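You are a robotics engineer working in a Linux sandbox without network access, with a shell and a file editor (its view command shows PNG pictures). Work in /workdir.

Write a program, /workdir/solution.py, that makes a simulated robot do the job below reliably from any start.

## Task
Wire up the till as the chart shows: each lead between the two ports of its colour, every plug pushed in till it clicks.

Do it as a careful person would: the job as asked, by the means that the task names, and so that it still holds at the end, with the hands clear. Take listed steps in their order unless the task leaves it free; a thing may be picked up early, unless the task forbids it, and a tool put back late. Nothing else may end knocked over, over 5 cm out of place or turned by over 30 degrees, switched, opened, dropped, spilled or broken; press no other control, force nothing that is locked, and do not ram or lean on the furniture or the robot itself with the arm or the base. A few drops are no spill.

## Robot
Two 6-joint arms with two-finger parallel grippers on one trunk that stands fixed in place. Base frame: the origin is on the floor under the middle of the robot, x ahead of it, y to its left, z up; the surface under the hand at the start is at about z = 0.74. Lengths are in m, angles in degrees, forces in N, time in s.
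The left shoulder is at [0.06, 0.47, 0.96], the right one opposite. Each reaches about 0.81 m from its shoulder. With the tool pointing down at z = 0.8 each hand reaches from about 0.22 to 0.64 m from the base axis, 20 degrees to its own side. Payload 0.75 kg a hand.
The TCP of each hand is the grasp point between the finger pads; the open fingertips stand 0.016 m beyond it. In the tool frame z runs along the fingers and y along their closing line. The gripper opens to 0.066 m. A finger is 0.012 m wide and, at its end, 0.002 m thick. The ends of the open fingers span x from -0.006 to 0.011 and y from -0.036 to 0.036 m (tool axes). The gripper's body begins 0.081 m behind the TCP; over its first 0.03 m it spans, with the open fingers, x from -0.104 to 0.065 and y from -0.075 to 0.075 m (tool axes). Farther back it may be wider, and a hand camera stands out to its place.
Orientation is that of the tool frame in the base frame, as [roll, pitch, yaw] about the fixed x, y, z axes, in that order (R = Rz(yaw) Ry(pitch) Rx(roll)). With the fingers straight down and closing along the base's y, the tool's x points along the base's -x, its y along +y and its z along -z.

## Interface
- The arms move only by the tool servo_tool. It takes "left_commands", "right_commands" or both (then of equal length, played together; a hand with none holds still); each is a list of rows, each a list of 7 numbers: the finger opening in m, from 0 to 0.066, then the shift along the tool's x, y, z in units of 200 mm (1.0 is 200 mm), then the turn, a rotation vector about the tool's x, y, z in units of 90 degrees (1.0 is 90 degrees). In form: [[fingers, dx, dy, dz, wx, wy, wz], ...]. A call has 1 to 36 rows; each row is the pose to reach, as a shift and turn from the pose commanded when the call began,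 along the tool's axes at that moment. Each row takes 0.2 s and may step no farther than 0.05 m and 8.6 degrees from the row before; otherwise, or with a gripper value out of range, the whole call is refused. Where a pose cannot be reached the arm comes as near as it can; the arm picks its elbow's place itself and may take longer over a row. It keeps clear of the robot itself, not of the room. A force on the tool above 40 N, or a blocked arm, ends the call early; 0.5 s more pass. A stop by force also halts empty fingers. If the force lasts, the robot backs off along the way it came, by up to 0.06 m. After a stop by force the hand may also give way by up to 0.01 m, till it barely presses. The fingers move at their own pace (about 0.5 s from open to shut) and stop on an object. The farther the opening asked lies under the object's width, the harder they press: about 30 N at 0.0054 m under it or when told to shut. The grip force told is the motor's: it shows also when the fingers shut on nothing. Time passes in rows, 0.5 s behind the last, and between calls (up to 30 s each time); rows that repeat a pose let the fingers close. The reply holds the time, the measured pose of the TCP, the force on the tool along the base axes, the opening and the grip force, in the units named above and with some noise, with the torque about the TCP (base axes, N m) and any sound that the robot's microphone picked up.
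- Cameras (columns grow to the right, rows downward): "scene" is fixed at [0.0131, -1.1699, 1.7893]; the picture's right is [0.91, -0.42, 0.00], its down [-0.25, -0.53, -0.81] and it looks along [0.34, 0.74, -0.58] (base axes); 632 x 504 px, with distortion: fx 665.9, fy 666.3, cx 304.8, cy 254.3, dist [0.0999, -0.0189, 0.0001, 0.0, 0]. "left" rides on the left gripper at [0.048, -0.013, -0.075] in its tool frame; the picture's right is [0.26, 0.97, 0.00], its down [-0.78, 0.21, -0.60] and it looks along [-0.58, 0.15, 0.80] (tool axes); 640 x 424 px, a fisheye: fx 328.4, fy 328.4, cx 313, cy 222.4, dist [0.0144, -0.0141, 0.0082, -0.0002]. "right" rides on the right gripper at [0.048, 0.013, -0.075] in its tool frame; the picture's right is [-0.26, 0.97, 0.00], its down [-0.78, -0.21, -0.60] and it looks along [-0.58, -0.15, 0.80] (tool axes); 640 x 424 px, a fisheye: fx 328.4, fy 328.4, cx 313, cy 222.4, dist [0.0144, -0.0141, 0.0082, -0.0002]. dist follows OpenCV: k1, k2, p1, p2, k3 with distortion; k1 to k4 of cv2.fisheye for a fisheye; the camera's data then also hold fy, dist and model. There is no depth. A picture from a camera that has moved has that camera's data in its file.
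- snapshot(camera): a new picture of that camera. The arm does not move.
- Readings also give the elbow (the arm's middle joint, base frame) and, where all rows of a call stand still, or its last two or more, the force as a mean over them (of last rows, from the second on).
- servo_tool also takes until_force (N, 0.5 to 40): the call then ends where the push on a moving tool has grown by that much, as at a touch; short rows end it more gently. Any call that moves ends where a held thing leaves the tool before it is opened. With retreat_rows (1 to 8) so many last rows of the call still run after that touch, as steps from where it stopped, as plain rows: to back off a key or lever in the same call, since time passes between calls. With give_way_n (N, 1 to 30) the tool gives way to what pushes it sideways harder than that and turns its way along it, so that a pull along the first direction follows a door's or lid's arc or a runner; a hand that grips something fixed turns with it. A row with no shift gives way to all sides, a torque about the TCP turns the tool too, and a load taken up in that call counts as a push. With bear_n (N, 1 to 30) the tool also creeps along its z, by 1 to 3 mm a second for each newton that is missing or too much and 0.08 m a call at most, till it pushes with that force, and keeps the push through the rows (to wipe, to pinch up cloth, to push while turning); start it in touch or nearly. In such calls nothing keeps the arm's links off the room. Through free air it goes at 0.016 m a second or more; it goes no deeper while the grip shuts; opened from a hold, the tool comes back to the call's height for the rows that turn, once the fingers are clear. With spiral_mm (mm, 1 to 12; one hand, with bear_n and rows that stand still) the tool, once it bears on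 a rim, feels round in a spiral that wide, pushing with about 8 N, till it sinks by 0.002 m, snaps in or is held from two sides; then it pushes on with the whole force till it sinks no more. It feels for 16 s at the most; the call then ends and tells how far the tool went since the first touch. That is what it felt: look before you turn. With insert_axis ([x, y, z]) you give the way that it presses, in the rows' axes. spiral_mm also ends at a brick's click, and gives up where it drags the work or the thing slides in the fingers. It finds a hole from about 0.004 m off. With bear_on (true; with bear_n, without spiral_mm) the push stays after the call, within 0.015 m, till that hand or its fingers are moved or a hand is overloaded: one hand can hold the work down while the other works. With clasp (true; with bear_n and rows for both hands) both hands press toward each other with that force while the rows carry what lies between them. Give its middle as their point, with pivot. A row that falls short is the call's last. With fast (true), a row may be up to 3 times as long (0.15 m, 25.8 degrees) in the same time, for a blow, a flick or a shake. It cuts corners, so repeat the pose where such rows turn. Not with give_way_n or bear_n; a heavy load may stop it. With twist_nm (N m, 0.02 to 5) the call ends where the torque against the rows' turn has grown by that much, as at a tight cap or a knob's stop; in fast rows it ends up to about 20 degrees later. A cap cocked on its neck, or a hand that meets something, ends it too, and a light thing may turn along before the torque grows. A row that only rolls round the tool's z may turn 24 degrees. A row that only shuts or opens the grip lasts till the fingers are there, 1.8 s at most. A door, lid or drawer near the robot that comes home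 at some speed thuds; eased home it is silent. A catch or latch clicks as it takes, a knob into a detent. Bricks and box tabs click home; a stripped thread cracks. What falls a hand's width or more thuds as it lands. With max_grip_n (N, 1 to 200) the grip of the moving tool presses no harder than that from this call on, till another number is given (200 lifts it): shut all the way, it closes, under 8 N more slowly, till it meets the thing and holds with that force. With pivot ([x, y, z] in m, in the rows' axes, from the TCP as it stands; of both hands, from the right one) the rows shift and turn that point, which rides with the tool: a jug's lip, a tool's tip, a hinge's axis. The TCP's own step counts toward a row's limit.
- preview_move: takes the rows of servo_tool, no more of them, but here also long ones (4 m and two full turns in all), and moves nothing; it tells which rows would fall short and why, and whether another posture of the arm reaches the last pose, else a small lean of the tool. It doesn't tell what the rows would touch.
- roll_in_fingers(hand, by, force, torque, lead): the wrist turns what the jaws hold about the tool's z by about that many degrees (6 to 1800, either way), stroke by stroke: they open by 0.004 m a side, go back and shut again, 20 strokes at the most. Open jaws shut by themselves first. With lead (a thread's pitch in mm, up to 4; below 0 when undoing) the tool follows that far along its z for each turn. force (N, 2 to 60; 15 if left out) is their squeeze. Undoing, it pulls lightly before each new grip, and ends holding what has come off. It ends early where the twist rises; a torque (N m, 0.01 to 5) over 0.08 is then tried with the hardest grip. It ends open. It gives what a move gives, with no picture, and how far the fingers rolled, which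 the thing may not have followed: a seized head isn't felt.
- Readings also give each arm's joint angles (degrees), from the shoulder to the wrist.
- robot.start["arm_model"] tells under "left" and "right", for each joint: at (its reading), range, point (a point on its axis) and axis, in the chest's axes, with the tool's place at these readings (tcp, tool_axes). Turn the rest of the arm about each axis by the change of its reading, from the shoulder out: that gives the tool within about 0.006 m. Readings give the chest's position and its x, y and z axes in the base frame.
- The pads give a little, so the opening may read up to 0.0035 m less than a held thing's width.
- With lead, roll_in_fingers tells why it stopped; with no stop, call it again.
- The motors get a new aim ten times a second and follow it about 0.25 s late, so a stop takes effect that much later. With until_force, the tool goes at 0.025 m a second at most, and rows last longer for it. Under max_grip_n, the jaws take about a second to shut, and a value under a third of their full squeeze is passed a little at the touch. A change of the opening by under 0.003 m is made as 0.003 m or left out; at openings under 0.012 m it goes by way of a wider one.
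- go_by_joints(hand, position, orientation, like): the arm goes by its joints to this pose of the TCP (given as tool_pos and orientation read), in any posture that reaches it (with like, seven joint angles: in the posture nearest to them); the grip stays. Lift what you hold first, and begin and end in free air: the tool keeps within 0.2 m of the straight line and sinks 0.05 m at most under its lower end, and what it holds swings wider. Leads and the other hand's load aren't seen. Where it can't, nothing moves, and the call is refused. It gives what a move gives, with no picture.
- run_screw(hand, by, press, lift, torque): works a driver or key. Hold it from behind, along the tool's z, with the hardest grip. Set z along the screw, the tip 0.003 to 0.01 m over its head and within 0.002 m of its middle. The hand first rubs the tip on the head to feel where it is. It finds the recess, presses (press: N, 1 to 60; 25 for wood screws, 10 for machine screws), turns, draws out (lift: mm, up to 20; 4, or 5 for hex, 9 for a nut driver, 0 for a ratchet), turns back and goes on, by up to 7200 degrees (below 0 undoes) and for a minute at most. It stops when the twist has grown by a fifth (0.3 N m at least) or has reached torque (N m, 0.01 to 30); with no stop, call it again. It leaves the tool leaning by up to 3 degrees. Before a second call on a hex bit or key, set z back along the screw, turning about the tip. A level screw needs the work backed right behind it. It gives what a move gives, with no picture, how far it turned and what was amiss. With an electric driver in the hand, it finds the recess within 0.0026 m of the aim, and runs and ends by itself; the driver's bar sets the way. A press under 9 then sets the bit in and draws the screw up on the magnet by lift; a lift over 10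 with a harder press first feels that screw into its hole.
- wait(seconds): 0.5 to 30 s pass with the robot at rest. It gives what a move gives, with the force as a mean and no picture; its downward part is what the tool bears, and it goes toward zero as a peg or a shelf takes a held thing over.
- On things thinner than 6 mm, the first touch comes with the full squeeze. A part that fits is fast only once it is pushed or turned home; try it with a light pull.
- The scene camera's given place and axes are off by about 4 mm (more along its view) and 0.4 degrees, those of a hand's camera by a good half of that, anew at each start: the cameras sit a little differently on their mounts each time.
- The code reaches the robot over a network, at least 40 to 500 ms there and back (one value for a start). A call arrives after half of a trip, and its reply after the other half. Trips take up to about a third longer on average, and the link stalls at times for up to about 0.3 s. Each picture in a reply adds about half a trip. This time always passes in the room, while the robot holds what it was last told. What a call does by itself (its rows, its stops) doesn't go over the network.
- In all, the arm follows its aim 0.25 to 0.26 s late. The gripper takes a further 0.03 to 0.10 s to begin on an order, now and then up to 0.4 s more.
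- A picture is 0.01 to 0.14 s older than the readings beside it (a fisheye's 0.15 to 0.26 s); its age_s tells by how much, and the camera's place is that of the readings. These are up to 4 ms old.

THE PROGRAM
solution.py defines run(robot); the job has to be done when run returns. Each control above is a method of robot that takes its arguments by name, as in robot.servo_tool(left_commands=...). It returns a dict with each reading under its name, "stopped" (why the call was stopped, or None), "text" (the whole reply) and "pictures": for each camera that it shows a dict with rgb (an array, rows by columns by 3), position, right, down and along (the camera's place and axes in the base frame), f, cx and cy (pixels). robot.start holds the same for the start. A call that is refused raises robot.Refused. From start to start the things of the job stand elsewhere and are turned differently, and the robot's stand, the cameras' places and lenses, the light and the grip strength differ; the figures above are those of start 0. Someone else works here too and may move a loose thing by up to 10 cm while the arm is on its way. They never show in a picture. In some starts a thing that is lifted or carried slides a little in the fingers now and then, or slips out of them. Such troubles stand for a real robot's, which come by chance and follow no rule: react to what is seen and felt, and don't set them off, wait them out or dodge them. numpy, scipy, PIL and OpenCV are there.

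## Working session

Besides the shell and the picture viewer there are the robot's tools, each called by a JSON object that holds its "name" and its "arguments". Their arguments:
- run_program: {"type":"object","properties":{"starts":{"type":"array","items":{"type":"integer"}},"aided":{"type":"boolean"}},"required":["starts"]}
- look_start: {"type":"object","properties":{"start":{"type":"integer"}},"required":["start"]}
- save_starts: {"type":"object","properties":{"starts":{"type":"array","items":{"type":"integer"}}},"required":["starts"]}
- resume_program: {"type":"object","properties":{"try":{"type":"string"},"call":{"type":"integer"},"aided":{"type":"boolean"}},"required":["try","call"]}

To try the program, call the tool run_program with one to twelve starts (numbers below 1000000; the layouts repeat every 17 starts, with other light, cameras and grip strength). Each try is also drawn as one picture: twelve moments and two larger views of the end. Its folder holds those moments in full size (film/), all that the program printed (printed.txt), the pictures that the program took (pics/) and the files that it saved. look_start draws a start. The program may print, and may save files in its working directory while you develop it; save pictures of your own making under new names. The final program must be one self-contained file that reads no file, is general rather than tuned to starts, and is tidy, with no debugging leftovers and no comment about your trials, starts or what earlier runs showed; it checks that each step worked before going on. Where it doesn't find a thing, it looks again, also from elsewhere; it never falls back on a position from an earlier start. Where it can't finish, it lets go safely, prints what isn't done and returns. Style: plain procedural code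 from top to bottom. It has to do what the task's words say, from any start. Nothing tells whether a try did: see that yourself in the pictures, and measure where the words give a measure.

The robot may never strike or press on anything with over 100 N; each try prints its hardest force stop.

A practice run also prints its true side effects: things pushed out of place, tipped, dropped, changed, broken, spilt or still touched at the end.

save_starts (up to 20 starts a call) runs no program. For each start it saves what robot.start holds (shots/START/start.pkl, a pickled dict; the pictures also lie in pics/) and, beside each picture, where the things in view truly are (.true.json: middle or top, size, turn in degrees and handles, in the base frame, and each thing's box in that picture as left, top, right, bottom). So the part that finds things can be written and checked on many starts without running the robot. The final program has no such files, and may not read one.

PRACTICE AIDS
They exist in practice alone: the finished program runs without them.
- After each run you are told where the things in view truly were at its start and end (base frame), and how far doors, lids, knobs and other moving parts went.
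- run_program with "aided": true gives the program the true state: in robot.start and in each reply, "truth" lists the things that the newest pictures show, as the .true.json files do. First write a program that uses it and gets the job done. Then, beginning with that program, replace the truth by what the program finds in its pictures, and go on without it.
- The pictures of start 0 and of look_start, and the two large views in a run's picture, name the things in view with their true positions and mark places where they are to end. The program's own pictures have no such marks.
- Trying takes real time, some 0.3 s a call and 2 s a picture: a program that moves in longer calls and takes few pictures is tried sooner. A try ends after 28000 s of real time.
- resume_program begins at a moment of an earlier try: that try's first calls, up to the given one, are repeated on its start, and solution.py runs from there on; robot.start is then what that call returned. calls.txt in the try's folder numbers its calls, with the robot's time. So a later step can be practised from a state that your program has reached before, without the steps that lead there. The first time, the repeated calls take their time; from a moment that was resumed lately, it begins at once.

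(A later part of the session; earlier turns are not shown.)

```bash
cd /workdir && for s in 0 1 6 7 8; do echo == $s; grep -E "TOUCH|PRESS|TRUE|Trying|MOVED|stopped=[^N]" runs/033_start$s/printed.txt | cut -c1-330 | head -40; done
```

```text
== 0
[52]    TOUCH cash drawer yellow left 2.2,0.0,-0.4(2.1) => None
[61]    PRESS cash drawer yellow left 2.3(-2/4) 2.4(-2/4) ~6.3(-9/-7) ~8.2(-3/1) ~10.3(-8/2) ~11.8(-3/-0) ~13.6(-3/3) ~16.0(-6/2) ~17.9(-3/4) [17.9 -0.   1.8] [ 4.  1. -3.] 15 => True
          TRUE depth 12.0 y -0.7 z 0.785 plug yaw 0.0 tilt 91 dev [0.638, 0.382] -1.0
Trying again: the yellow plug is not where it was.
[116]    TOUCH printer yellow left 4.1,0.1,-0.3(2.4) => None
[125]    PRESS printer yellow left 4.9(-1/4) 5.3(-1/4) 5.6(-1/6) ~8.9(-8/-3) ~10.3(-2/2) ~11.4(-2/5) ~12.4(-3/5) ~15.3(-5/-2) ~17.3(-2/3) [17.3  0.9  0.5] [ 3.  3. -1.] 13 => True
          TRUE depth 11.5 y -1.0 z 0.785 plug yaw 1.0 tilt 91 dev [0.582, 0.152] 0.0
[160]    TOUCH till green right 1.7,1.0,-0.2(4.8) => None
[171]    PRESS till green right 1.8(2/3) 1.8(-0/5) ~4.3(-3/-1) ~5.0(2/5) ~5.5(1/1) ~6.1(-0/2) ~6.5(0/3) ~7.7(0/-1) ~8.8(2/0) ~10.0(-3/7) ~11.3(-1/2) [11.3  0.3 -0.9] [ 2. -8. -1.] 12 => True
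          TRUE depth 8.5 y -1.0 z 0.784 plug yaw 1.0 tilt 93 dev [0.619, -0.083] 0.0
Trying again: the green plug is not where it was.
[202]    TOUCH scale green right -1.2,1.0,0.0(2.2) => None
[210]    PRESS scale green right -1.2(4/4) -1.1(2/5) ~1.8(2/2) ~3.3(4/5) ~4.6(3/4) ~6.8(2/1) ~9.2(3/5) ~10.7(4/5) [10.7  0.2  0.1] [ 5. -3. -3.] 14 => True
          TRUE depth 7.9 y 1.0 z 0.784 plug yaw -26.0 tilt 94 dev [0.572, -0.368] -25.0
Trying again: the red plug is not where it was.
   [231] !! stopped=stopped in row 5 (left hand): the held thing left the tool; the commanded pose is now the measured one heard=None ['stopped in row 5 (left hand): the held thing left the tool; the commanded pose is now the measured one']
Trying again: the left arm was held up.
[260]    TOUCH printer red left 2.9,0.5,0.3(2.5) => None
[271]    PRESS printer red left 3.3(-3/4) 3.8(-2/3) 4.1(-0/2) ~6.7(-4/2) ~7.9(-2/5) ~8.9(-4/4) ~9.8(-4/3) ~11.5(-3/1) ~12.4(-5/5) ~13.4(-4/1) ~14.5(-4/2) [14.5  0.6 -1.3] [ 2.  3. -1.] 13 => True
          TRUE depth 9.0 y -1.0 z 0.785 plug yaw 0.0 tilt 90 dev [0.582, 0.152] 0.0
[302]    TOUCH till blue right 1.7,0.8,0.1(1.5) => None
[312]    PRESS till blue right 1.9(1/-4) 2.2(2/3) ~4.4(1/-7) ~5.5(-2/3) ~6.3(-2/5) ~6.8(7/-9) ~7.5(4/2) ~8.4(7/2) ~9.2(3/-4) ~9.9(8/-5) [ 9.9 -0.7 -0.3] [ -5. -14.  -1.] 7 => True
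          TRUE depth 7.5 y -1.0 z 0.785 plug yaw 1.0 tilt 91 dev [0.619, -0.083] 0.0
Trying again: the red plug is not where it was.
[376]    TOUCH till red right 2.7,-0.2,-0.5(2.4) => None
[385]    PRESS till red right 3.2(1/-2) 3.4(4/5) ~5.2(-8/-2) ~8.0(-7/-9) ~8.8(-6/-1) ~9.4(-8/-0) ~10.3(-6/-6) ~11.8(-7/-6) ~12.3(-3/-0) [12.3 -0.2 -0. ] [-0. -5. -1.] 13 => True
          TRUE depth 9.0 y -1.0 z 0.785 plug yaw 1.0 tilt 90 dev [0.619, -0.083] 0.0
[434]    TOUCH printer blue left 0.5,-0.3,0.0(1.9) => None
[444]    PRESS printer blue left 1.2(-6/3) 1.5(-4/3) 1.7(-1/3) ~4.1(-11/2) ~5.3(-8/-0) ~6.5(-5/-1) ~7.7(-10/-0) ~8.9(-8/0) ~9.5(-5/0) ~10.7(-10/-2) [10.7 -1.8 -0.1] [-2. 11. -3.] 9 => True
          TRUE depth 8.6 y 0.8 z 0.785 plug yaw -1.0 tilt 90 dev [0.583, 0.151] 1.0
== 1
[51]    TOUCH till green right 1.3,0.5,-0.4(1.6) => None
[60]    PRESS till green right 1.4(2/3) 2.0(-0/-1) 2.2(2/5) ~4.1(-4/-3) ~5.1(-4/-2) ~6.3(-5/-2) ~7.4(-3/-6) ~8.1(-1/-3) ~8.7(-1/-0) [ 8.7 -0.3 -1.3] [-0. -3. -2.] 12 => True
          TRUE depth 8.0 y 0.0 z 0.786 plug yaw 3.0 tilt 89 dev [0.602, -0.231] 2.0
Trying again: the green plug is not where it was.
[72]    MOVED printer blue [495.9 -62.6 785.3] [0.  0.  0.2] -> [502.2 -49.1 782.9] [0.  0.1 1.2]
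[92]    TOUCH scale green right 1.3,0.1,-0.0(1.5) => None
[105]    PRESS scale green right 1.3(-1/1) 1.5(-2/-1) ~3.0(-4/3) ~4.1(-2/-7) ~4.5(-1/2) ~5.0(-2/5) ~5.6(-2/3) ~6.0(-1/3) ~6.9(-0/3) ~7.4(-1/6) ~8.1(-1/4) ~8.5(3/2) ~9.4(2/-1) [ 9.4  0.2 -0.6] [-1. -1. -2.] 10 => True
          TRUE depth 7.5 y -1.0 z 0.786 plug yaw 1.0 tilt 88 dev [0.59, -0.486] -1.0
[114]    MOVED printer red [501.2   0.9 782.9] [0.  0.  1.2] -> [494.6 -12.3 787.2] [ 0.1 -0.  -0.4]
[138]    TOUCH cash drawer yellow left 1.5,-0.3,-0.3(1.7) => None
[150]    PRESS cash drawer yellow left 2.7(1/2) 2.9(3/3) 4.0(2/0) 4.1(4/3) ~6.9(-3/0) ~8.5(-3/5) ~10.0(-4/5) ~11.7(-5/2) ~13.2(-1/4) ~14.8(0/5) ~16.2(-2/6) ~17.8(-1/6) [17.8  1.2 -0.3] [ 6.  0. -3.] 18 => True
          TRUE depth 11.5 y 0.4 z 0.784 plug yaw 5.0 tilt 92 dev [0.594, 0.224] 5.0
[182]    TOUCH printer yellow left 2.2,-0.0,0.4(2.8) => None
[192]    PRESS printer yellow left 2.4(5/2) 2.8(4/-4) ~7.1(-6/-3) ~8.7(-1/2) ~9.9(2/-4) ~11.2(2/-6) ~12.8(-0/1) ~15.0(-3/3) ~16.3(4/-1) ~17.7(0/-3) [17.7  0.4  0.1] [-3. 10. -5.] 12 => True
          TRUE depth 12.5 y 0.0 z 0.784 plug yaw 0.0 tilt 92 dev [0.581, -0.01] 0.0
[226]    TOUCH till blue right 1.7,0.7,0.3(5.4) => None
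[232]    PRESS till blue right 1.8(0/8) 1.9(1/8) ~3.8(-5/4) ~4.8(-1/2) ~6.1(-2/2) ~7.3(-3/3) [ 7.3  0.4 -0.1] [ 3. -4. -0.] 14 => True
          TRUE depth 7.9 y 0.1 z 0.785 plug yaw 2.0 tilt 89 dev [0.602, -0.231] 2.0
[280]    TOUCH printer blue right 0.6,0.8,0.1(2.3) => None
[290]    PRESS printer blue right 0.6(-1/-0) 0.7(-1/3) ~2.8(-6/-0) ~3.9(-4/-3) ~4.4(-5/-5) ~4.8(-2/1) ~5.1(-2/8) ~8.6(-3/1) ~10.7(1/7) ~12.7(-2/-1) [12.7 -1.4 -0.3] [ -1. -11.  -3.] 11 => True
          TRUE depth 8.6 y 0.8 z 0.785 plug yaw 0.0 tilt 90 dev [0.584, -0.01] 1.0
[346]    TOUCH printer red right 0.8,-0.0,-0.2(2.6) => None
[353]    PRESS printer red right 1.9(-10/5) 2.2(-7/5) 3.0(-16/6) 3.2(-14/8) ~5.7(-10/-2) ~7.5(-7/-5) ~8.8(-6/-3) [ 8.8  0.5 -0.5] [ -3. -14.  -2.] 10 => True
          TRUE depth 10.0 y -0.2 z 0.785 plug yaw 1.0 tilt 91 dev [0.584, -0.01] 1.0
[383]    TOUCH till red right 1.2,0.1,0.4(1.5) => None
[390]    PRESS till red right 2.1(0/-6) 2.3(4/-5) 2.6(7/3) ~4.7(1/-4) ~6.1(0/-3) ~7.6(-0/-0) ~8.7(1/1) [ 8.7 -0.1  0.1] [ 1. -2. -1.] 14 => True
          TRUE depth 8.9 y -0.9 z 0.785 plug yaw 3.0 tilt 90 dev [0.602, -0.231] 2.0
== 6
[52]    TOUCH cash drawer yellow left 2.5,-0.1,-1.0(2.1) => None
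[61]    PRESS cash drawer yellow left 2.7(-2/5) 3.2(-1/4) ~6.7(-11/-1) ~8.1(-8/3) ~9.2(-7/7) ~10.9(-7/-0) ~12.5(-9/2) ~14.6(-7/2) ~15.9(-5/7) [15.9  0.9  0. ] [ 7. -2. -2.] 21 => True
          TRUE depth 12.2 y -1.2 z 0.784 plug yaw 10.0 tilt 92 dev [0.69, 0.348] 10.0
[91]    TOUCH till blue right 0.5,0.3,-0.4(1.4) => None
[104]    PRESS till blue right 1.1(2/-2) 1.2(6/-3) 1.5(-2/3) ~3.5(-18/-3) ~4.6(-15/-1) ~4.8(-14/-10) ~5.3(-12/-1) ~5.8(-12/-9) ~7.8(-19/-4) ~8.0(-19/10) ~9.6(-13/-10) ~10.4(-18/8) ~11.5(-11/1) [11.5 -0.  -0.2] [ 1. -7.  1.] 15 => True
          TRUE depth 8.3 y -0.0 z 0.785 plug yaw 0.0 tilt 90 dev [0.645, -0.144] -1.0
[138]    TOUCH printer yellow left 2.8,-0.3,0.4(2.3) => None
[147]    PRESS printer yellow left 3.1(3/-3) 3.7(2/3) 3.9(4/3) ~6.6(1/-4) ~8.9(-2/3) ~10.4(-3/6) ~12.1(1/1) ~13.8(6/-5) ~15.8(3/1) [15.8  0.5  1.7] [ 1.  3. -4.] 15 => True
          TRUE depth 11.8 y -0.4 z 0.785 plug yaw -3.0 tilt 91 dev [0.619, 0.083] -3.0
[179]    TOUCH till green right 1.3,0.2,-0.8(3.0) => None
[187]    PRESS till green right 1.3(3/2) 1.3(1/5) ~4.5(-7/-7) ~5.3(-2/2) ~6.0(-3/-1) ~6.3(-2/1) ~8.2(-1/-6) ~9.6(-2/-0) [ 9.6 -0.1 -1.7] [-0. -5.  0.] 11 => True
          TRUE depth 7.7 y -1.0 z 0.785 plug yaw 0.0 tilt 90 dev [0.645, -0.144] -1.0
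Trying again: the green plug is not where it was.
[217]    TOUCH scale green right -0.7,-0.3,-0.0(1.6) => None
[228]    PRESS scale green right -0.4(3/1) -0.2(1/2) ~2.1(-4/-4) ~3.2(-2/-2) ~3.6(1/1) ~4.1(2/-0) ~4.4(1/0) ~5.3(1/-0) ~6.3(2/-1) ~6.8(3/1) ~7.8(2/6) [ 7.8  0.5 -0.6] [ 6. -3.  0.] 16 => True
          TRUE depth 9.3 y 1.1 z 0.785 plug yaw -4.0 tilt 90 dev [0.635, -0.412] -4.0
Trying again: the blue plug is not where it was.
[263]    TOUCH printer red left 1.2,0.0,0.7(2.1) => None
[271]    PRESS printer red left 2.2(-15/5) 2.6(-13/6) 3.1(-12/9) ~5.2(-20/2) ~6.4(-24/-0) ~7.7(-15/-11) ~8.5(-20/-2) ~9.7(-16/0) [ 9.7 -0.1  0.3] [ 0.  6. -5.] 16 => True
          TRUE depth 8.9 y -0.6 z 0.785 plug yaw -2.0 tilt 90 dev [0.62, 0.083] -3.0
[319]    TOUCH till red right 2.7,0.0,-0.3(1.9) => None
[324]    PRESS till red right 2.8(-0/2) 3.1(-1/1) ~6.1(-6/-4) ~7.6(-5/-0) ~9.8(-6/-7) [ 9.8  0.1 -0.3] [ -7. -10.  -0.] 5 => True
          TRUE depth 9.0 y -1.0 z 0.785 plug yaw 1.0 tilt 89 dev [0.645, -0.144] -1.0
[375]    TOUCH printer blue left 1.1,-0.0,-1.0(2.5) => None
[390]    PRESS printer blue left 1.9(-16/4) 2.1(-14/4) 2.3(-24/6) ~4.3(-22/0) ~6.3(-32/-14) ~7.3(-38/-3) ~8.4(-35/-1) ~9.3(-29/-1) ~9.8(-30/-4) ~10.9(-31/-9) ~11.7(-23/5) ~13.8(-34/1) ~15.5(-32/-9) ~17.8(-24/-3) ~19.6(-27/5) [19.6 -3.1  3. ] [ 5.  4. -2.] 21 => True
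          TRUE depth 7.3 y 1.1 z 0.784 plug yaw -5.0 tilt 93 dev [0.622, 0.082] -1.0
== 7
[71]    TOUCH cash drawer yellow left 2.3,-0.1,-0.2(3.1) => None
[80]    PRESS cash drawer yellow left 2.6(0/2) 3.3(-1/5) 4.6(-4/4) 4.8(0/5) ~7.6(-5/1) ~9.6(-5/2) ~11.3(-4/5) ~13.5(-6/6) ~15.4(-6/6) [15.4  0.5  0.5] [ 6.  0. -3.] 17 => True
          TRUE depth 13.4 y -1.6 z 0.784 plug yaw 2.0 tilt 92 dev [0.631, 0.317] 2.0
[114]    TOUCH printer yellow left 2.2,-0.2,0.2(1.8) => None
[124]    PRESS printer yellow left 2.6(-0/4) 3.6(1/5) 3.9(2/6) ~7.5(-9/3) ~8.8(-2/6) ~10.2(-5/4) ~11.4(-5/4) ~13.1(-5/4) ~15.0(-4/1) ~17.0(-4/6) [17.   0.4  1.3] [ 6.  0. -4.] 16 => True
          TRUE depth 11.5 y -1.0 z 0.784 plug yaw 0.0 tilt 91 dev [0.555, 0.078] 0.0
[159]    TOUCH till green right 2.8,-0.0,-0.2(3.6) => None
[165]    PRESS till green right 2.9(0/5) 3.1(-1/7) ~5.6(-11/2) ~6.2(-7/3) ~8.3(-10/-1) ~9.8(-8/2) [ 9.8 -0.1 -1.2] [ 2. -3. -3.] 13 => True
          TRUE depth 7.7 y 1.0 z 0.785 plug yaw 3.0 tilt 89 dev [0.592, -0.145] 3.0
[175]    MOVED printer red [463.2  71.3 785.7] [ 0.  0. -1.] -> [474.1  93.8 779.1] [-0.   0.1  2. ]
[175]    MOVED printer blue [475.9  43.9 779.1] [0. 0. 2.] -> [464.1  25.3 784.8] [-0.3  0.1 -5.3]
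[197]    MOVED scale green [ 483.3 -359.8  784.8] [ 0.   0.  -2.7] -> [ 488.1 -367.   781.6] [-0.  -0.1 -3.9]
[209]    MOVED scale green [ 488.1 -367.   781.6] [ 0.   0.  -3.9] -> [ 484.8 -359.7  785.1] [-0.1  0.2 -3.3]
[221]    TOUCH scale green right 0.6,-1.1,0.0(2.0) => None
[233]    PRESS scale green right 1.0(-2/3) 2.2(-4/1) 2.4(0/5) ~4.0(-8/1) ~5.5(-12/-0) ~6.7(-10/-2) ~8.7(-12/-1) ~10.8(-11/0) ~13.3(-11/-1) ~15.5(-8/3) ~18.3(-7/1) ~20.6(-6/4) [20.6 -0.   1.7] [ 4.  1. -3.] 15 => False
          TRUE depth 7.4 y 0.9 z 0.783 plug yaw -3.0 tilt 95 dev [0.585, -0.413] -3.0
[253]    MOVED printer red [468.8  75.1 784.8] [ 0.   0.  -5.3] -> [463.8  71.5 785.5] [-0.1  0.2 -4.4]
[267]    TOUCH printer red left 3.0,0.1,0.2(1.7) => None
[277]    PRESS printer red left 3.1(-1/3) 3.8(-3/-3) 4.0(-1/2) ~5.8(-9/-3) ~6.5(-10/3) ~7.5(-12/-1) ~7.8(-12/5) ~8.6(-12/-4) ~9.4(-10/5) ~10.8(-10/2) [10.8  0.  -0.3] [ 2.  5. -1.] 13 => True
          TRUE depth 8.0 y 1.0 z 0.786 plug yaw -3.0 tilt 88 dev [0.555, 0.077] 0.0
[309]    TOUCH till blue right 1.9,0.8,0.1(2.4) => None
[317]    PRESS till blue right 1.9(1/4) 2.6(3/-5) 2.9(5/-1) ~5.0(-2/-1) ~5.7(0/-1) ~6.1(2/-1) ~7.5(2/-1) ~8.7(1/-2) [ 8.7 -0.1 -0.1] [ -2. -11.  -1.] 9 => True
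          TRUE depth 8.0 y 0.2 z 0.786 plug yaw 4.0 tilt 88 dev [0.592, -0.145] 3.0
Trying again: the fingers did not shut on the blue plug alone.
[370]    TOUCH till red right 2.4,0.2,-0.4(1.3) => None
[377]    PRESS till red right 2.5(3/2) 3.5(-3/0) 4.0(-4/4) ~6.2(-7/-3) ~7.8(-5/-1) ~9.5(-10/2) ~10.9(-8/-6) [10.9 -0.2 -0.4] [-6. -8. -3.] 8 => True
          TRUE depth 8.8 y 0.1 z 0.786 plug yaw 3.0 tilt 89 dev [0.592, -0.145] 3.0
Trying again: the blue plug is not where it was.
[387]    MOVED printer blue [460.9  21.2 785.9] [ 0.   0.  -2.7] -> [468.2  21.5 782.1] [-0.1  0.  -1. ]
Trying again: no loose blue plug was found.
Trying again: no loose blue plug was found.
Trying again: no loose blue plug was found.
Trying again: no loose blue plug was found.
Trying again: no loose blue plug was found.
Trying again: no loose blue plug was found.
Trying again: no loose blue plug was found.
Trying again: no loose blue plug was found.
Trying again: no loose blue plug was found.
Trying again: no loose blue plug was found.
Trying again: no loose blue plug was found.
== 8
[51]    TOUCH scale green right 0.8,0.1,-0.1(2.4) => None
[76]    PRESS scale green right 1.7(1/1) 1.7(4/3) 1.8(5/5) ~3.4(-3/-0) ~4.3(-1/0) ~4.7(-1/1) ~5.2(-3/2) ~6.0(-2/2) ~6.6(0/3) ~7.2(1/4) ~7.6(-0/1) ~8.5(-1/2) ~9.4(-4/2) ~10.6(-1/2) ~10.9(-0/6) ~11.9(-2/0) ~12.8(-1/2) ~13.4(-2/1) ~14.0(-3/0) ~14.8(-1/4) ~15.7(-3/2) ~16.2(-2/2) ~17.1(-3/2) ~17.6(-2/1) ~18.1(-2/2) [18.1  5.2 -2.8] [
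          TRUE depth 4.4 y -3.0 z 0.776 plug yaw -6.0 tilt 114 dev [0.599, -0.408] -11.0
[82]    MOVED scale green [ 500.6 -337.5  785. ] [ 0.   0.  -9.1] -> [ 508.4 -334.2  785.2] [ 0.1  0.  -9.6]
[115]    TOUCH scale green right -0.3,0.2,-0.8(2.3) => None
[122]    PRESS scale green right 0.7(-2/-4) 0.8(4/1) 1.0(3/5) ~3.4(-1/-1) ~4.9(2/-0) ~6.4(1/-0) ~7.7(-0/2) [ 7.7  0.4 -0.7] [ 2. -3.  0.] 10 => True
          TRUE depth 9.1 y -1.0 z 0.785 plug yaw -11.0 tilt 91 dev [0.599, -0.408] -11.0
[158]    TOUCH cash drawer yellow left 3.3,-0.3,0.1(3.5) => None
[171]    PRESS cash drawer yellow left 3.6(2/1) 3.9(1/5) ~6.7(-2/-0) ~8.7(0/1) ~9.8(1/1) ~10.8(1/2) ~12.3(-2/1) ~13.6(-1/6) ~14.8(-1/2) ~15.8(1/1) ~16.9(-0/1) ~18.1(-1/5) ~18.9(-1/5) [18.9  0.5 -0.3] [ 5.  0. -2.] 15 => True
          TRUE depth 11.0 y -0.3 z 0.784 plug yaw 1.0 tilt 91 dev [0.656, 0.323] 1.0
Trying again: the yellow plug is not where it was.
[209]    TOUCH printer yellow left 2.3,-0.4,0.2(1.7) => None
[220]    PRESS printer yellow left 2.6(1/3) 3.2(-1/6) 3.7(-3/7) ~7.1(-7/-1) ~8.5(-3/4) ~9.5(-2/5) ~10.6(-2/5) ~11.5(-5/5) ~13.4(-4/7) ~15.6(-8/-4) ~17.2(-3/1) [17.2  0.6  0.7] [ 1.  6. -5.] 12 => True
          TRUE depth 12.1 y 1.5 z 0.784 plug yaw 3.0 tilt 92 dev [0.616, 0.09] 3.0
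[254]    TOUCH till green right 0.7,0.6,0.1(2.2) => None
[265]    PRESS till green right 1.2(-1/1) 1.4(1/-0) 1.5(3/3) ~3.3(-6/1) ~4.1(-3/4) ~4.5(-3/1) ~5.2(-2/2) ~5.5(-1/3) ~6.4(-2/5) ~7.2(-1/3) ~8.6(-1/2) [ 8.6  0.1 -0.7] [ 2. -6.  0.] 10 => True
          TRUE depth 8.0 y 0.8 z 0.785 plug yaw -3.0 tilt 91 dev [0.579, -0.139] -3.0
[300]    TOUCH printer red left 2.2,0.2,0.1(2.0) => None
[311]    PRESS printer red left 2.5(-0/1) 2.8(2/0) ~4.6(-1/-4) ~5.8(0/2) ~6.4(-1/2) ~6.9(1/2) ~7.4(-2/6) ~8.1(-3/-2) ~9.1(1/1) ~9.9(-2/-1) ~10.6(2/1) [10.6  0.  -0.4] [1. 4. 0.] 12 => True
          TRUE depth 9.9 y 0.5 z 0.785 plug yaw 3.0 tilt 90 dev [0.616, 0.09] 3.0
[344]    TOUCH till blue right 0.2,0.7,0.4(1.8) => None
[353]    PRESS till blue right 1.2(-10/3) 1.1(-7/3) 1.5(-13/6) ~3.6(-13/-3) ~4.5(-13/5) ~4.9(-13/2) ~5.2(-10/3) ~7.2(-11/-1) ~8.6(-10/1) [ 8.6  0.2 -0.4] [  1. -14.  -3.] 10 => True
          TRUE depth 9.6 y 1.1 z 0.785 plug yaw -3.0 tilt 89 dev [0.579, -0.139] -3.0
[404]    TOUCH till red right 1.3,-0.0,0.1(1.8) => None
[413]    PRESS till red right 2.1(-8/3) 2.1(-6/4) 2.4(-6/1) ~4.8(-12/0) ~5.7(-8/2) ~6.2(-8/2) ~6.8(-7/1) ~8.5(-8/0) ~9.9(-8/5) [ 9.9  0.2 -0.1] [ 5. -2. -0.] 14 => True
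          TRUE depth 8.8 y 0.9 z 0.785 plug yaw -3.0 tilt 89 dev [0.579, -0.139] -3.0
[464]    TOUCH printer blue left 1.8,-0.4,0.3(2.7) => None
[478]    PRESS printer blue left 2.0(-20/5) 2.1(-16/6) ~4.6(-18/1) ~5.4(-16/8) ~6.2(-14/1) ~6.4(-16/-2) ~7.1(-21/-1) ~7.7(-17/-0) ~8.2(-19/-6) ~9.2(-17/5) ~10.2(-12/-1) ~11.4(-18/2) ~12.4(-17/2) ~13.5(-23/8) [13.5 -1.2 -1.5] [8. 1. 2.] 23 => True
          TRUE depth 7.7 y -0.5 z 0.784 plug yaw 1.0 tilt 93 dev [0.618, 0.09] 3.0
```

```bash
cd /workdir && grep -E "TOUCH|PRESS|TRUE|Trying|MOVED|stopped=[^N]|pick |plug_in" runs/033_start3/printed.txt | cut -c1-330 | head -90
```

```text
[26] t=61.3 pick yellow [419.   54.1 746. ] [   0.1   -4.1 -112.4] left t10 l10 a-4 s14 -> cash drawer 1.1
[36]    pick -> [-0.1 -0.1 14.9] tilt 13.0 side False firm True w 0.0162
[36] t=109.5 plug_in left cash drawer yellow room 24
[54]    TOUCH cash drawer yellow left 3.1,-0.1,0.0(1.6) => None
[61]    PRESS cash drawer yellow left 3.2(1/2) 4.1(1/-2) 4.5(3/3) ~8.6(-3/-4) ~10.8(0/0) ~12.6(0/3) ~15.2(-2/0) [15.2  0.2  0.5] [ 0.  3. -1.] 12 => True
          TRUE depth 12.4 y -0.6 z 0.785 plug yaw 3.0 tilt 91 dev [0.6, 0.324] 2.0
[67]    plug_in -> True
[67] t=165.5 pick yellow [373.8  69.  746.9] [  -4.3    0.7 -113.2] left t20 l0 a-4 s14 -> printer 0.1
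Trying again: the yellow plug is not where it was.
[71] t=180.8 pick yellow [377.2 153.3 747. ] [  2.5   2.  -93.1] left t10 l0 a-4 s14 -> printer 0.4
[81]    pick -> [ 0.4 -0.  12. ] tilt 11.5 side False firm True w 0.016
[81] t=200.2 plug_in left printer yellow room 26
[84]    plug_in -> False
[91] t=219.1 pick yellow [377.6  93.9 747. ] [ -0.5   1.2 -22.4] left t25 l0 a-4 s14 -> printer 0.0
[100]    pick -> [ 0.   0.  14.3] tilt 25.4 side False firm True w 0.016
[100] t=234.3 plug_in left printer yellow room 26
[118]    TOUCH printer yellow left 3.8,-0.3,-0.2(2.7) => None
[131]    PRESS printer yellow left 3.8(0/2) 4.2(0/-1) ~7.2(-2/-3) ~8.7(1/2) ~10.0(-2/5) ~10.8(2/1) ~11.7(-3/5) ~13.2(-1/-0) ~15.0(-4/-3) ~16.5(1/-2) ~18.1(1/1) ~19.7(2/3) ~21.2(3/3) [21.2  1.2  0.5] [ 3.  2. -3.] 15 => True
          TRUE depth 12.5 y 0.0 z 0.784 plug yaw 0.0 tilt 92 dev [0.562, 0.085] 0.0
[137]    plug_in -> True
[137] t=317.7 pick green [ 354.5 -109.2  743.7] [  0.9  17.  -72. ] right t25 l0 a-4 s14 -> till 0.0
[151]    pick -> [ 0.7  0.7 13.2] tilt 20.5 side False firm True w 0.0199
[151] t=353.5 plug_in right scale green room 11
[166]    TOUCH scale green right -0.2,0.0,-0.6(2.0) => None
[175]    PRESS scale green right -0.0(-1/-4) 0.3(-2/4) ~2.2(-5/1) ~3.2(-4/-2) ~3.8(-3/4) ~4.9(-5/1) ~6.2(-2/-2) ~7.4(-4/0) ~8.9(-3/3) [8.9 0.6 0.2] [ 3. -3. -2.] 13 => True
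          TRUE depth 8.5 y -0.0 z 0.784 plug yaw -2.0 tilt 93 dev [0.622, -0.393] -2.0
[181]    plug_in -> True
[181] t=417.7 pick green [ 305.2 -112.5  744.8] [ -0.4  -2.  108. ] right t25 l0 a-4 s14 -> till 0.6
   [190] !! stopped=stopped in row 1 (right hand): the force on the tool passed its limit at 49 N (the readings are from after the stop); the commanded pose is now the measured one heard=None ['stopped in row 1 (right hand): the force on the tool passed its limit at 49 N (the readings are from after the stop); the commanded pose
Trying again: the right arm was held up.
[193] t=439.6 pick green [ 305.3 -115.1  745.7] [ -0.2  -0.6 110.7] right t20 l0 a-9 s14 -> till 1.0
[203]    pick -> [-3.6  0.6 14.9] tilt 20.4 side False firm True w 0.0199
[203] t=453.4 plug_in right till green room 17
[218]    TOUCH till green right 1.5,-0.6,0.4(1.5) => None
[229]    PRESS till green right 1.7(2/2) 1.7(2/2) ~3.9(-6/-2) ~4.6(-3/4) ~5.0(-2/3) ~5.8(-5/3) ~6.2(-2/3) ~6.2(2/7) ~7.2(-3/6) ~8.5(-1/4) ~10.4(-3/3) [10.4  0.2 -1.1] [ 3. -5.  0.] 12 => True
          TRUE depth 8.0 y 0.0 z 0.785 plug yaw 2.0 tilt 91 dev [0.599, -0.146] 2.0
[235]    plug_in -> True
[235] t=528.2 pick red [328.4 -24.1 746.9] [  0.1  -1.6 -87.7] left t25 l0 a-4 s14 -> printer 0.0
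[247]    pick -> [ 2.2 -0.1 13.2] tilt 26.3 side False firm True w 0.012
[247] t=552.2 plug_in left printer red room 24
[265]    TOUCH printer red left 2.5,0.3,-0.9(1.6) => None
[272]    PRESS printer red left 3.1(-3/3) 3.6(-3/1) 4.6(-2/0) 4.8(0/-0) ~6.6(-7/-2) ~9.0(-8/2) ~11.4(-10/-1) [11.4  0.3 -1. ] [-1.  5.  1.] 12 => True
          TRUE depth 10.0 y 0.0 z 0.785 plug yaw 0.0 tilt 90 dev [0.562, 0.085] 0.0
[278]    plug_in -> True
[278] t=608.1 pick red [281.3 -26.  745.4] [ -2.4   0.5 -89.5] right t15 l0 a-4 s14 -> till 0.2
[288]    pick -> [-1.6  0.8 12.4] tilt 16.6 side False firm True w 0.012
[288] t=632.3 plug_in right till red room 27
[305]    TOUCH till red right 3.4,0.4,0.2(1.5) => None
[312]    PRESS till red right 3.7(1/2) 4.3(1/3) 4.5(3/3) ~6.9(-5/-6) ~8.6(-0/-2) ~9.7(0/-2) ~10.9(-3/-2) [10.9 -0.2 -0. ] [-2. -6.  1.] 8 => True
          TRUE depth 8.9 y 0.1 z 0.786 plug yaw 3.0 tilt 88 dev [0.599, -0.146] 2.0
[318]    plug_in -> True
[318] t=687.1 pick blue [ 326.2 -207.9  746.9] [-1.3  0.2 73.3] right t40 l20 a-4 s8 -> till 5.5
[330]    pick -> [ 0.   0.6 12.5] tilt 8.7 side False firm True w 0.016
[330] t=713.5 plug_in right till blue room 14
[335]    plug_in -> False
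[342] t=732.6 pick blue [389.8 -39.8 746.7] [-2.8  2.  39.5] right t25 l0 a-4 s14 -> till 0.0
[351]    pick -> [ 0.8  0.6 12.8] tilt 27.7 side False firm True w 0.016
[351] t=746.8 plug_in right till blue room 21
[367]    TOUCH till blue right 2.1,0.5,-0.4(2.0) => None
[379]    PRESS till blue right 2.3(-3/5) 2.3(-1/1) ~4.0(-3/-1) ~5.0(-1/2) ~5.5(-0/2) ~6.1(0/1) ~6.5(2/-0) ~6.8(3/6) ~7.2(6/-1) ~8.2(5/8) ~9.0(4/4) ~9.9(5/4) [ 9.9 -0.3 -1.5] [ 4. -7.  3.] 13 => True
          TRUE depth 7.9 y 0.1 z 0.785 plug yaw 3.0 tilt 90 dev [0.599, -0.146] 2.0
[385]    plug_in -> True
[387] t=827.4 pick blue [263.2 -88.6 745.9] [ 4.7  0.5 71. ] right t30 l10 a-4 s14 -> printer 1.9
[398]    pick -> [ 2.2  0.8 13.3] tilt 30.5 side False firm True w 0.0162
[398] t=845.6 plug_in right printer blue room 0
[403]    plug_in -> False
[410] t=869.8 pick blue [442.3   1.9 746.3] [-1.9 -0.9 10.8] left t25 l0 a-4 s14 -> printer 0.2
[421]    pick -> [-2.5  0.4 15.3] tilt 22.7 side False firm True w 0.016
[421] t=896.8 plug_in left printer blue room 16
[437]    TOUCH printer blue left 1.8,0.5,0.2(1.7) => None
[451]    PRESS printer blue left 1.9(0/-0) 2.0(-2/3) ~4.0(-19/-5) ~5.3(-13/3) ~5.6(-9/3) ~6.4(-7/-4) ~6.4(-10/3) ~7.7(-9/-0) ~7.9(-8/0) ~8.8(-13/3) ~10.4(-23/-0) ~10.7(-14/2) ~11.2(-13/3) ~19.8(-17/-4) [19.8  1.9 -0. ] [-4. 14.  2.] 7 => False
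          TRUE depth 4.8 y 1.8 z 0.785 plug yaw -1.0 tilt 89 dev [0.574, 0.089] 2.0
[457]    MOVED printer blue [472.4  33.8 785.4] [ 0.   0.  -0.8] -> [464.1  45.8 785.2] [ 0.3  0.  -4.3]
[469]    TOUCH printer blue left 1.7,-0.6,0.1(1.4) => None
[488]    PRESS printer blue left 1.8(1/2) 1.9(3/-2) ~4.2(-5/0) ~5.2(1/3) ~6.5(-8/2) ~7.3(-4/-9) ~7.9(-2/-1) ~8.5(-5/-7) ~8.7(-2/-3) ~9.6(-1/-5) ~10.2(-4/-2) ~10.4(-4/-3) ~11.8(-4/3) ~12.5(-1/2) ~13.3(-5/4) ~14.7(-6/4) ~15.2(-4/1) ~17.5(-5/2) ~19.7(3/-1) [19.7 -1.9 -0.4] [-1. 11.  1.] 10 => False
          TRUE depth 4.9 y 1.2 z 0.785 plug yaw -5.0 tilt 90 dev [0.568, 0.088] -3.0
[494]    MOVED printer blue [463.6  45.7 785.2] [ 0.   0.  -5.5] -> [459.7  54.1 785.2] [ 0.3  0.  -8.2]
[507]    TOUCH printer blue left 1.3,0.2,0.8(1.8) => None
[524]    PRESS printer blue left 1.3(1/1) 1.9(-2/3) 2.1(0/3) ~4.0(-13/-3) ~6.0(-12/-5) ~6.7(-15/0) ~7.2(-16/0) ~8.9(-18/-7) ~9.4(-12/-3) ~11.2(-14/-5) ~11.7(-14/-2) ~12.9(-21/1) ~13.1(-17/-1) ~14.1(-17/-3) ~15.2(-17/-4) ~16.7(-17/-6) ~18.7(-17/3) [18.7 -4.3  0.5] [3. 5. 3.] 15 => False
          TRUE depth 3.9 y 2.2 z 0.786 plug yaw -9.0 tilt 87 dev [0.566, 0.088] -6.0
[544]    TOUCH printer blue left 2.2,-0.6,-1.5(2.4) => None
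[558]    PRESS printer blue left 2.2(-1/5) 2.6(-5/4) ~5.4(-7/-5) ~6.5(-7/-1) ~8.0(-5/-2) ~8.9(-3/0) ~9.1(-5/4) ~10.8(-10/-3) ~11.2(-4/-6) ~13.3(-3/-1) ~14.3(-5/6) ~15.7(-2/2) ~17.1(-6/8) ~19.0(-7/-1) [19.  -4.4 -1.6] [-1.  8.  1.] 11 => False
          TRUE depth 4.2 y 1.2 z 0.785 plug yaw -11.0 tilt 91 dev [0.567, 0.089] -8.0
[561]    plug_in -> False
[571] t=1293.0 pick blue [419.1 -10.8 746.4] [  0.   -1.6 -19.6] left t25 l0 a-4 s14 -> printer 0.0
[583]    pick -> [ 0.5  0.3 14.7] tilt 23.4 side False firm True w 0.016
[583] t=1311.6 plug_in left printer blue room 23
[599]    TOUCH printer blue left 2.6,0.7,-0.3(2.4) => None
[615]    PRESS printer blue left 2.6(1/3) 3.0(-3/6) ~5.0(-10/-7) ~5.4(-2/2) ~6.7(-6/-5) ~8.5(-9/-7) ~8.9(-4/1) ~9.9(-5/1) ~10.5(-4/3) ~11.5(-5/0) ~11.5(-2/3) ~13.5(-4/-2) ~15.1(-4/4) ~16.3(-2/5) ~18.3(-7/-2) ~20.0(-8/-2) [20.  -3.1  1.1] [-2. 10. -1.] 10 => False
          TRUE depth 4.3 y 1.1 z 0.786 plug yaw -13.0 tilt 87 dev [0.568, 0.088] -10.0
```

```bash
cd /workdir && ls -la --time-style=full-iso runs/033_start*/printed.txt runs/033_start*/log.pkl | cut -c24-; cat dev/v.py; cat dev/t41.py; ls dev; grep -n "def " dev/src_v1/f_act.py
```

```text
t  52815290 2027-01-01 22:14:01.449098510 +0000 runs/033_start0/log.pkl
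t     15383 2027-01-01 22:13:58.177098354 +0000 runs/033_start0/printed.txt
t  48213420 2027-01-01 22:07:57.541081113 +0000 runs/033_start1/log.pkl
t     13484 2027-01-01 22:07:54.273080957 +0000 runs/033_start1/printed.txt
t 152952372 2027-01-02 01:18:35.449627917 +0000 runs/033_start3/log.pkl
t     60456 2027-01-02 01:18:34.689627881 +0000 runs/033_start3/printed.txt
t  45993429 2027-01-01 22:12:24.321093867 +0000 runs/033_start6/log.pkl
t     13289 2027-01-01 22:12:20.685093693 +0000 runs/033_start6/printed.txt
t 189383794 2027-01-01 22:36:33.373163141 +0000 runs/033_start7/log.pkl
t     14174 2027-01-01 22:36:33.037163125 +0000 runs/033_start7/printed.txt
t  52249234 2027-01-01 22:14:46.705100674 +0000 runs/033_start8/log.pkl
t     15614 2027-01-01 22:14:43.305100511 +0000 runs/033_start8/printed.txt
# view logged pictures: dev/v.py RUN i j k ...
exec(open('dev/an.py').read())
L=load(sys.argv[1]); ims=[]
for i in map(int,sys.argv[2:]):
    while not L[i]['pictures']: i+=1
    v,rgb=getview(L,i); rgb=np.uint8(255*(rgb/255.)**0.75)
    im=draw(v,rgb,[p for ps in LOOSE.values() for p in ps],[port_pose(p) for p in PORTS if p['device'] in FACES and apply(inverse(v['camera']),port_pose(p)[:3,3])[2]>0.02])
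    cv2.putText(im,f'{i} {v["hand"]}',(5,20),0,0.7,(255,255,255),2); ims.append(im)
sheet(ims,c=min(len(ims),2 if len(ims)<=4 else 3))
exec(open('dev/an.py').read())
def dump(run,a,b):
    L=load(run); setstate(L[a]['state'])
    for i in range(a,b+1):
        d=L[i]
        if d['call']!='servo_tool': print(i,d['call']); continue
        h=list(d['kw'])[0].split('_')[0]; T=read_pose(d,h); rows=np.array(d['kw'][h+'_commands'])
        aim0=d['state']['ARM'][h]['aim']; aim1=aim0@twist_frame(np.r_[rows[-1,1:4]*0.2,rows[-1,4:]*np.pi/2])
        print(i,h,len(rows),'rows o',rows[-1,0],pp(T),'q',(joints_for(h,T)/RAD).round(1),'aimq',(joints_for(h,aim1)/RAD).round(1),'F',d[h+'_ft_force'],[l[:230] for l in d['text'].split('\n') if 'reach' in l or 'stopped' in l or 'commanded' in l])
dump(sys.argv[1],int(sys.argv[2]),int(sys.argv[3]))
an.py
base.py
base2.py
build.sh
cam.py
col.py
e1.py
e10.py
e11.py
e12.py
e13.py
e14.py
e15.py
e16.py
e17.py
e18.py
e19.py
e2.py
e20.py
e21.py
e22.py
e23.py
e3.py
e4.py
e5.py
e6.py
e7.py
e8.py
e9.py
ed.py
err0.py
full.py
geo.py
kin.py
lib.py
mont.py
p.sh
rec.py
sheet.py
src_v1
t1.py
t10.py
t11.py
t12.py
t13.py
t14.py
t15.py
t16.py
t17.py
t18.py
t19.py
t2.py
t20.py
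t21.py
t22.py
t23.py
t24.py
t25.py
t26.py
t27.py
t28.py
t29.py
t3.py
t30.py
t31.py
t32.py
t33.py
t34.py
t35.py
t36.py
t37.py
t38.py
t39.py
t4.py
t40.py
t41.py
t42.py
t5.py
t6.py
t7.py
t8.py
t9.py
trace.py
v.py
vis.py
x.py
x_k.py
x_old.py
zoom.py
3:def view_from(robot, hand, place):
9:def survey(robot):
22:def search(robot, colour):
33:def forget(plug):
37:def sight(robot, hand, plug):
50:def squared(held, on_side):
56:def without(view, colour, doubtful):
61:def off_finger(view, colour, side):
68:def check_load(view):
89:def check_port(view, port):
110:def pick(robot, plug, grip):
150:def let_go(robot, hand, opening):
161:def lay_down(robot, hand):
174:def ports_in_reach(hand):
183:def tip_in_port(hand, port):
189:def line_up(robot, hand, port, off):
204:def creep(robot, hand, port, shift):
216:def touch(robot, hand, port, off):
230:def press(robot, hand, port):
253:def follow_device(hand, port):
259:def plug_in(robot, hand, port):
```

```bash
cd /workdir && python dev/t41.py 033_start3 420 456; sed -n 418,456p runs/033_start3/calls.txt | cut -c1-100
```

```text
420 left 6 rows o 0.0 [439.8   6.2 804.6] [ 179.5   24.8 -167. ] q [ 58.4  56.4  51.1 -25.8  66.8  80.6] aimq [ 58.5  53.8  50.3 -26.1  67.4  80. ] F [-2.7, 3.4, -6.8] []
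421 snapshot
422 left 11 rows o 0.0 [378.5  38.2 807.7] [179.4  22.7 179.4] q [ 60.9  40.6  81.  -26.3  50.3  75.9] aimq [ 61.1  39.1  81.4 -26.1  49.4  75.8] F [9.2, -14.4, -4.5] []
423 left 5 rows o 0.0 [397.5  35.5 801.8] [179.9  22.5 179.3] q [ 59.   43.   77.6 -25.2  50.1  73.1] aimq [ 58.8  43.7  77.2 -25.3  49.8  73.1] F [-8.9, 12.4, 3.3] []
424 snapshot
425 left 5 rows o 0.0 [413.   35.3 798.5] [179.7  23.3 179.4] q [ 57.8  44.8  75.  -25.8  50.3  72.2] aimq [ 57.6  45.5  74.5 -25.9  50.6  72.2] F [-9.2, 14.4, 2.3] []
426 snapshot
427 left 3 rows o 0.0 [418.9  36.  797.4] [179.6  23.5 179.3] q [ 57.3  45.4  74.1 -25.9  50.4  71.6] aimq [ 57.2  46.   73.7 -25.7  50.7  71.4] F [-10.0, 14.8, 2.4] []
428 left 3 rows o 0.0 [423.6  35.8 797.7] [179.6  23.5 179.2] q [ 56.8  45.8  73.2 -25.7  50.6  70.8] aimq [ 56.7  46.5  72.7 -25.4  50.9  70.7] F [-10.6, 14.4, 1.9] []
429 left 3 rows o 0.0 [428.3  35.7 797.2] [179.7  23.5 179.2] q [ 56.4  46.3  72.3 -25.4  50.7  70.1] aimq [ 56.2  47.1  71.7 -25.2  51.2  70. ] F [-10.5, 14.9, 2.6] []
430 left 3 rows o 0.0 [433.4  36.3 796.3] [179.6  23.5 179.2] q [ 55.9  46.9  71.3 -25.2  50.9  69.4] aimq [ 55.8  47.6  70.8 -25.   51.4  69.3] F [-11.1, 15.3, 2.0] []
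431 left 3 rows o 0.0 [435.6  36.8 796.1] [179.6  23.5 179.2] q [ 55.7  47.1  71.  -25.2  51.   69.1] aimq [ 55.6  47.9  70.2 -24.8  51.6  68.9] F [-10.7, 14.1, 3.3] []
432 left 3 rows o 0.0 [436.3  36.1 797. ] [179.6  23.5 179.3] q [ 55.7  47.2  70.6 -25.1  51.3  69. ] aimq [ 55.6  48.   69.8 -24.7  51.8  68.7] F [-10.3, 14.7, 2.3] []
433 left 3 rows o 0.0 [436.7  35.3 797. ] [179.6  23.5 179.3] q [ 55.7  47.4  70.3 -25.   51.4  68.9] aimq [ 55.5  48.1  69.6 -24.7  51.9  68.6] F [-9.9, 15.2, 1.9] []
434 left 3 rows o 0.0 [437.9  35.2 796.4] [179.6  23.4 179.2] q [ 55.5  47.6  70.  -24.8  51.5  68.6] aimq [ 55.4  48.2  69.4 -24.6  51.9  68.4] F [-10.7, 15.6, 1.7] []
435 left 3 rows o 0.0 [439.4  36.1 796.7] [179.6  23.4 179.2] q [ 55.4  47.6  69.9 -24.8  51.5  68.3] aimq [ 55.3  48.3  69.2 -24.6  52.   68.3] F [-11.0, 14.3, 0.3] []
436 left 3 rows o 0.0 [440.7  36.6 797. ] [179.6  23.4 179.3] q [ 55.2  47.6  69.7 -24.7  51.6  68.2] aimq [ 55.2  48.4  69.  -24.5  52.1  68.1] F [-9.0, 12.3, 2.7] []
437 left 3 rows o 0.0 [441.2  36.1 797.1] [179.6  23.3 179.4] q [ 55.2  47.8  69.3 -24.5  51.8  68.1] aimq [ 55.2  48.6  68.6 -24.4  52.2  68. ] F [-11.8, 15.5, 3.0] []
438 left 2 rows o 0.0 [441.3  36.1 797.2] [179.5  23.2 179.2] q [ 55.2  47.9  69.2 -24.4  51.9  67.8] aimq [ 54.9  48.6  68.6 -24.6  52.2  68. ] F [-10.3, 13.1, 2.6] []
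439 left 2 rows o 0.0 [441.4  36.  797.2] [179.5  23.2 179.5] q [ 55.2  47.9  69.  -24.4  52.1  68.1] aimq [ 54.7  48.5  68.5 -24.7  52.1  68. ] F [-13.3, 15.4, 0.8] []
440 left 19 rows o 0.0 [443.4  34.9 797.1] [ 179.7   23.3 -179.8] q [ 55.1  48.4  68.2 -24.4  52.5  68.5] aimq [ 54.5  48.5  68.4 -24.9  52.1  68. ] F [-5.6, -0.2, 5.2] []
441 left 19 rows o 0.0 [444.6  35.  796.7] [179.6  23.3 179.9] q [ 55.   48.5  68.  -24.4  52.5  68.1] aimq [ 54.3  48.7  68.  -24.8  52.2  67.6] F [-13.1, 10.9, 3.9] []
442 left 19 rows o 0.0 [445.   35.  796.5] [179.7  23.2 180. ] q [ 54.9  48.6  67.9 -24.2  52.5  68. ] aimq [ 54.2  48.9  67.7 -24.7  52.3  67.5] F [-13.6, 10.4, 3.8] []
443 left 19 rows o 0.0 [445.7  34.3 796.3] [-179.9   23.3 -179.5] q [ 54.9  48.7  67.8 -24.2  52.3  68.5] aimq [ 54.   48.9  67.6 -24.9  52.3  67.4] F [-7.2, -0.4, 4.6] []
444 left 19 rows o 0.0 [445.8  34.7 796.5] [179.5  23.1 179.6] q [ 54.9  48.8  67.5 -24.   52.7  67.4] aimq [ 53.9  49.   67.4 -24.8  52.4  67.3] F [-13.4, 11.8, 1.9] []
445 left 19 rows o 0.0 [447.   33.9 796.4] [179.9  23.3 179.8] q [ 54.8  48.8  67.5 -24.1  52.3  67.6] aimq [ 53.7  48.9  67.3 -25.   52.3  67.3] F [-10.2, 3.1, 3.6] []
446 left 19 rows o 0.0 [447.2  33.5 796.4] [-180.    23.3 -179.8] q [ 54.8  49.   67.2 -24.1  52.5  67.9] aimq [ 53.6  49.1  67.  -24.9  52.4  67.1] F [-10.9, 2.0, 4.2] []
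447 left 19 rows o 0.0 [448.1  33.1 796.3] [179.8  23.3 179.7] q [ 54.7  49.1  66.9 -24.1  52.6  67.3] aimq [ 53.3  49.1  66.9 -25.1  52.4  67.1] F [-13.6, 6.5, 1.3] []
448 left 19 rows o 0.0 [449.6  31.6 796.7] [180.   23.4 179.9] q [ 54.7  49.4  66.3 -24.   52.8  67.3] aimq [ 53.2  49.2  66.7 -25.   52.5  66.9] F [-10.7, 2.7, 2.2] []
449 left 19 rows o 0.0 [450.   31.7 796.7] [179.7  23.3 178.9] q [ 54.6  49.4  66.2 -23.8  52.7  66.2] aimq [ 53.1  49.4  66.3 -24.9  52.6  66.7] F [-12.6, 4.6, 1.1] []
450 left 19 rows o 0.0 [450.4  31.1 796.5] [-179.8   23.4  179.9] q [ 54.6  49.5  66.1 -23.9  52.6  67.2] aimq [ 52.9  49.4  66.2 -25.1  52.6  66.6] F [-13.7, 2.1, 1.6] []
451 left 19 rows o 0.0 [459.   37.  796.5] [179.9  23.8 179.9] q [ 53.7  49.6  66.  -24.3  52.4  66.6] aimq [ 52.6  49.4  66.  -25.2  52.6  66.6] F [-6.8, 0.4, 0.5] []
452 snapshot
453 left 2 rows o 0.0 [459.   37.  796.5] [179.8  23.8 179.9] q [ 53.7  49.7  65.9 -24.3  52.5  66.6] aimq [ 53.6  50.3  65.6 -24.3  52.4  66.5] F [-14.1, 16.0, 4.2] []
454 left 35 rows o 0.0 [421.   37.3 796.8] [179.8  24.4 180. ] q [ 57.3  45.4  74.6 -27.2  49.8  73.3] aimq [ 57.4  43.3  75.2 -26.6  49.7  72.6] F [10.6, -14.5, -6.2] []
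455 left 5 rows o 0.0 [377.9  34.5 806.9] [180.   22.9 179.5] q [ 61.1  40.8  80.8 -26.4  49.8  76.3] aimq [ 61.3  39.1  81.5 -26.8  49.5  76.9] F [9.8, -14.4, -5.9] []
456 left 5 rows o 0.0 [396.4  38.5 799.7] [179.4  23.1 179.9] q [ 59.2  43.   78.3 -26.5  50.1  74.9] aimq [ 59.   43.7  77.4 -26.1  50.1  74.1] F [-8.6, 14.2, 2.5] []
418 892.9 s servo_tool
419 894.9 s servo_tool
420 896.8 s servo_tool
421 897.0 s snapshot
422 900.1 s servo_tool
423 901.8 s servo_tool
424 902.0 s snapshot
425 903.9 s servo_tool
426 904.1 s snapshot
427 905.6 s servo_tool
428 907.0 s servo_tool
429 908.3 s servo_tool
430 909.6 s servo_tool
431 910.9 s servo_tool
432 912.2 s servo_tool
433 913.5 s servo_tool
434 914.9 s servo_tool
435 916.2 s servo_tool
436 917.5 s servo_tool
437 918.8 s servo_tool
438 920.0 s servo_tool
439 921.1 s servo_tool
440 925.6 s servo_tool
441 930.1 s servo_tool
442 934.6 s servo_tool
443 939.1 s servo_tool
444 943.7 s servo_tool
445 948.2 s servo_tool
446 952.7 s servo_tool
447 957.3 s servo_tool
448 961.8 s servo_tool
449 966.5 s servo_tool
450 971.0 s servo_tool
451 975.6 s servo_tool
452 975.8 s snapshot
453 977.0 s servo_tool
454 984.8 s servo_tool
455 986.5 s servo_tool
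456 988.2 s servo_tool
```

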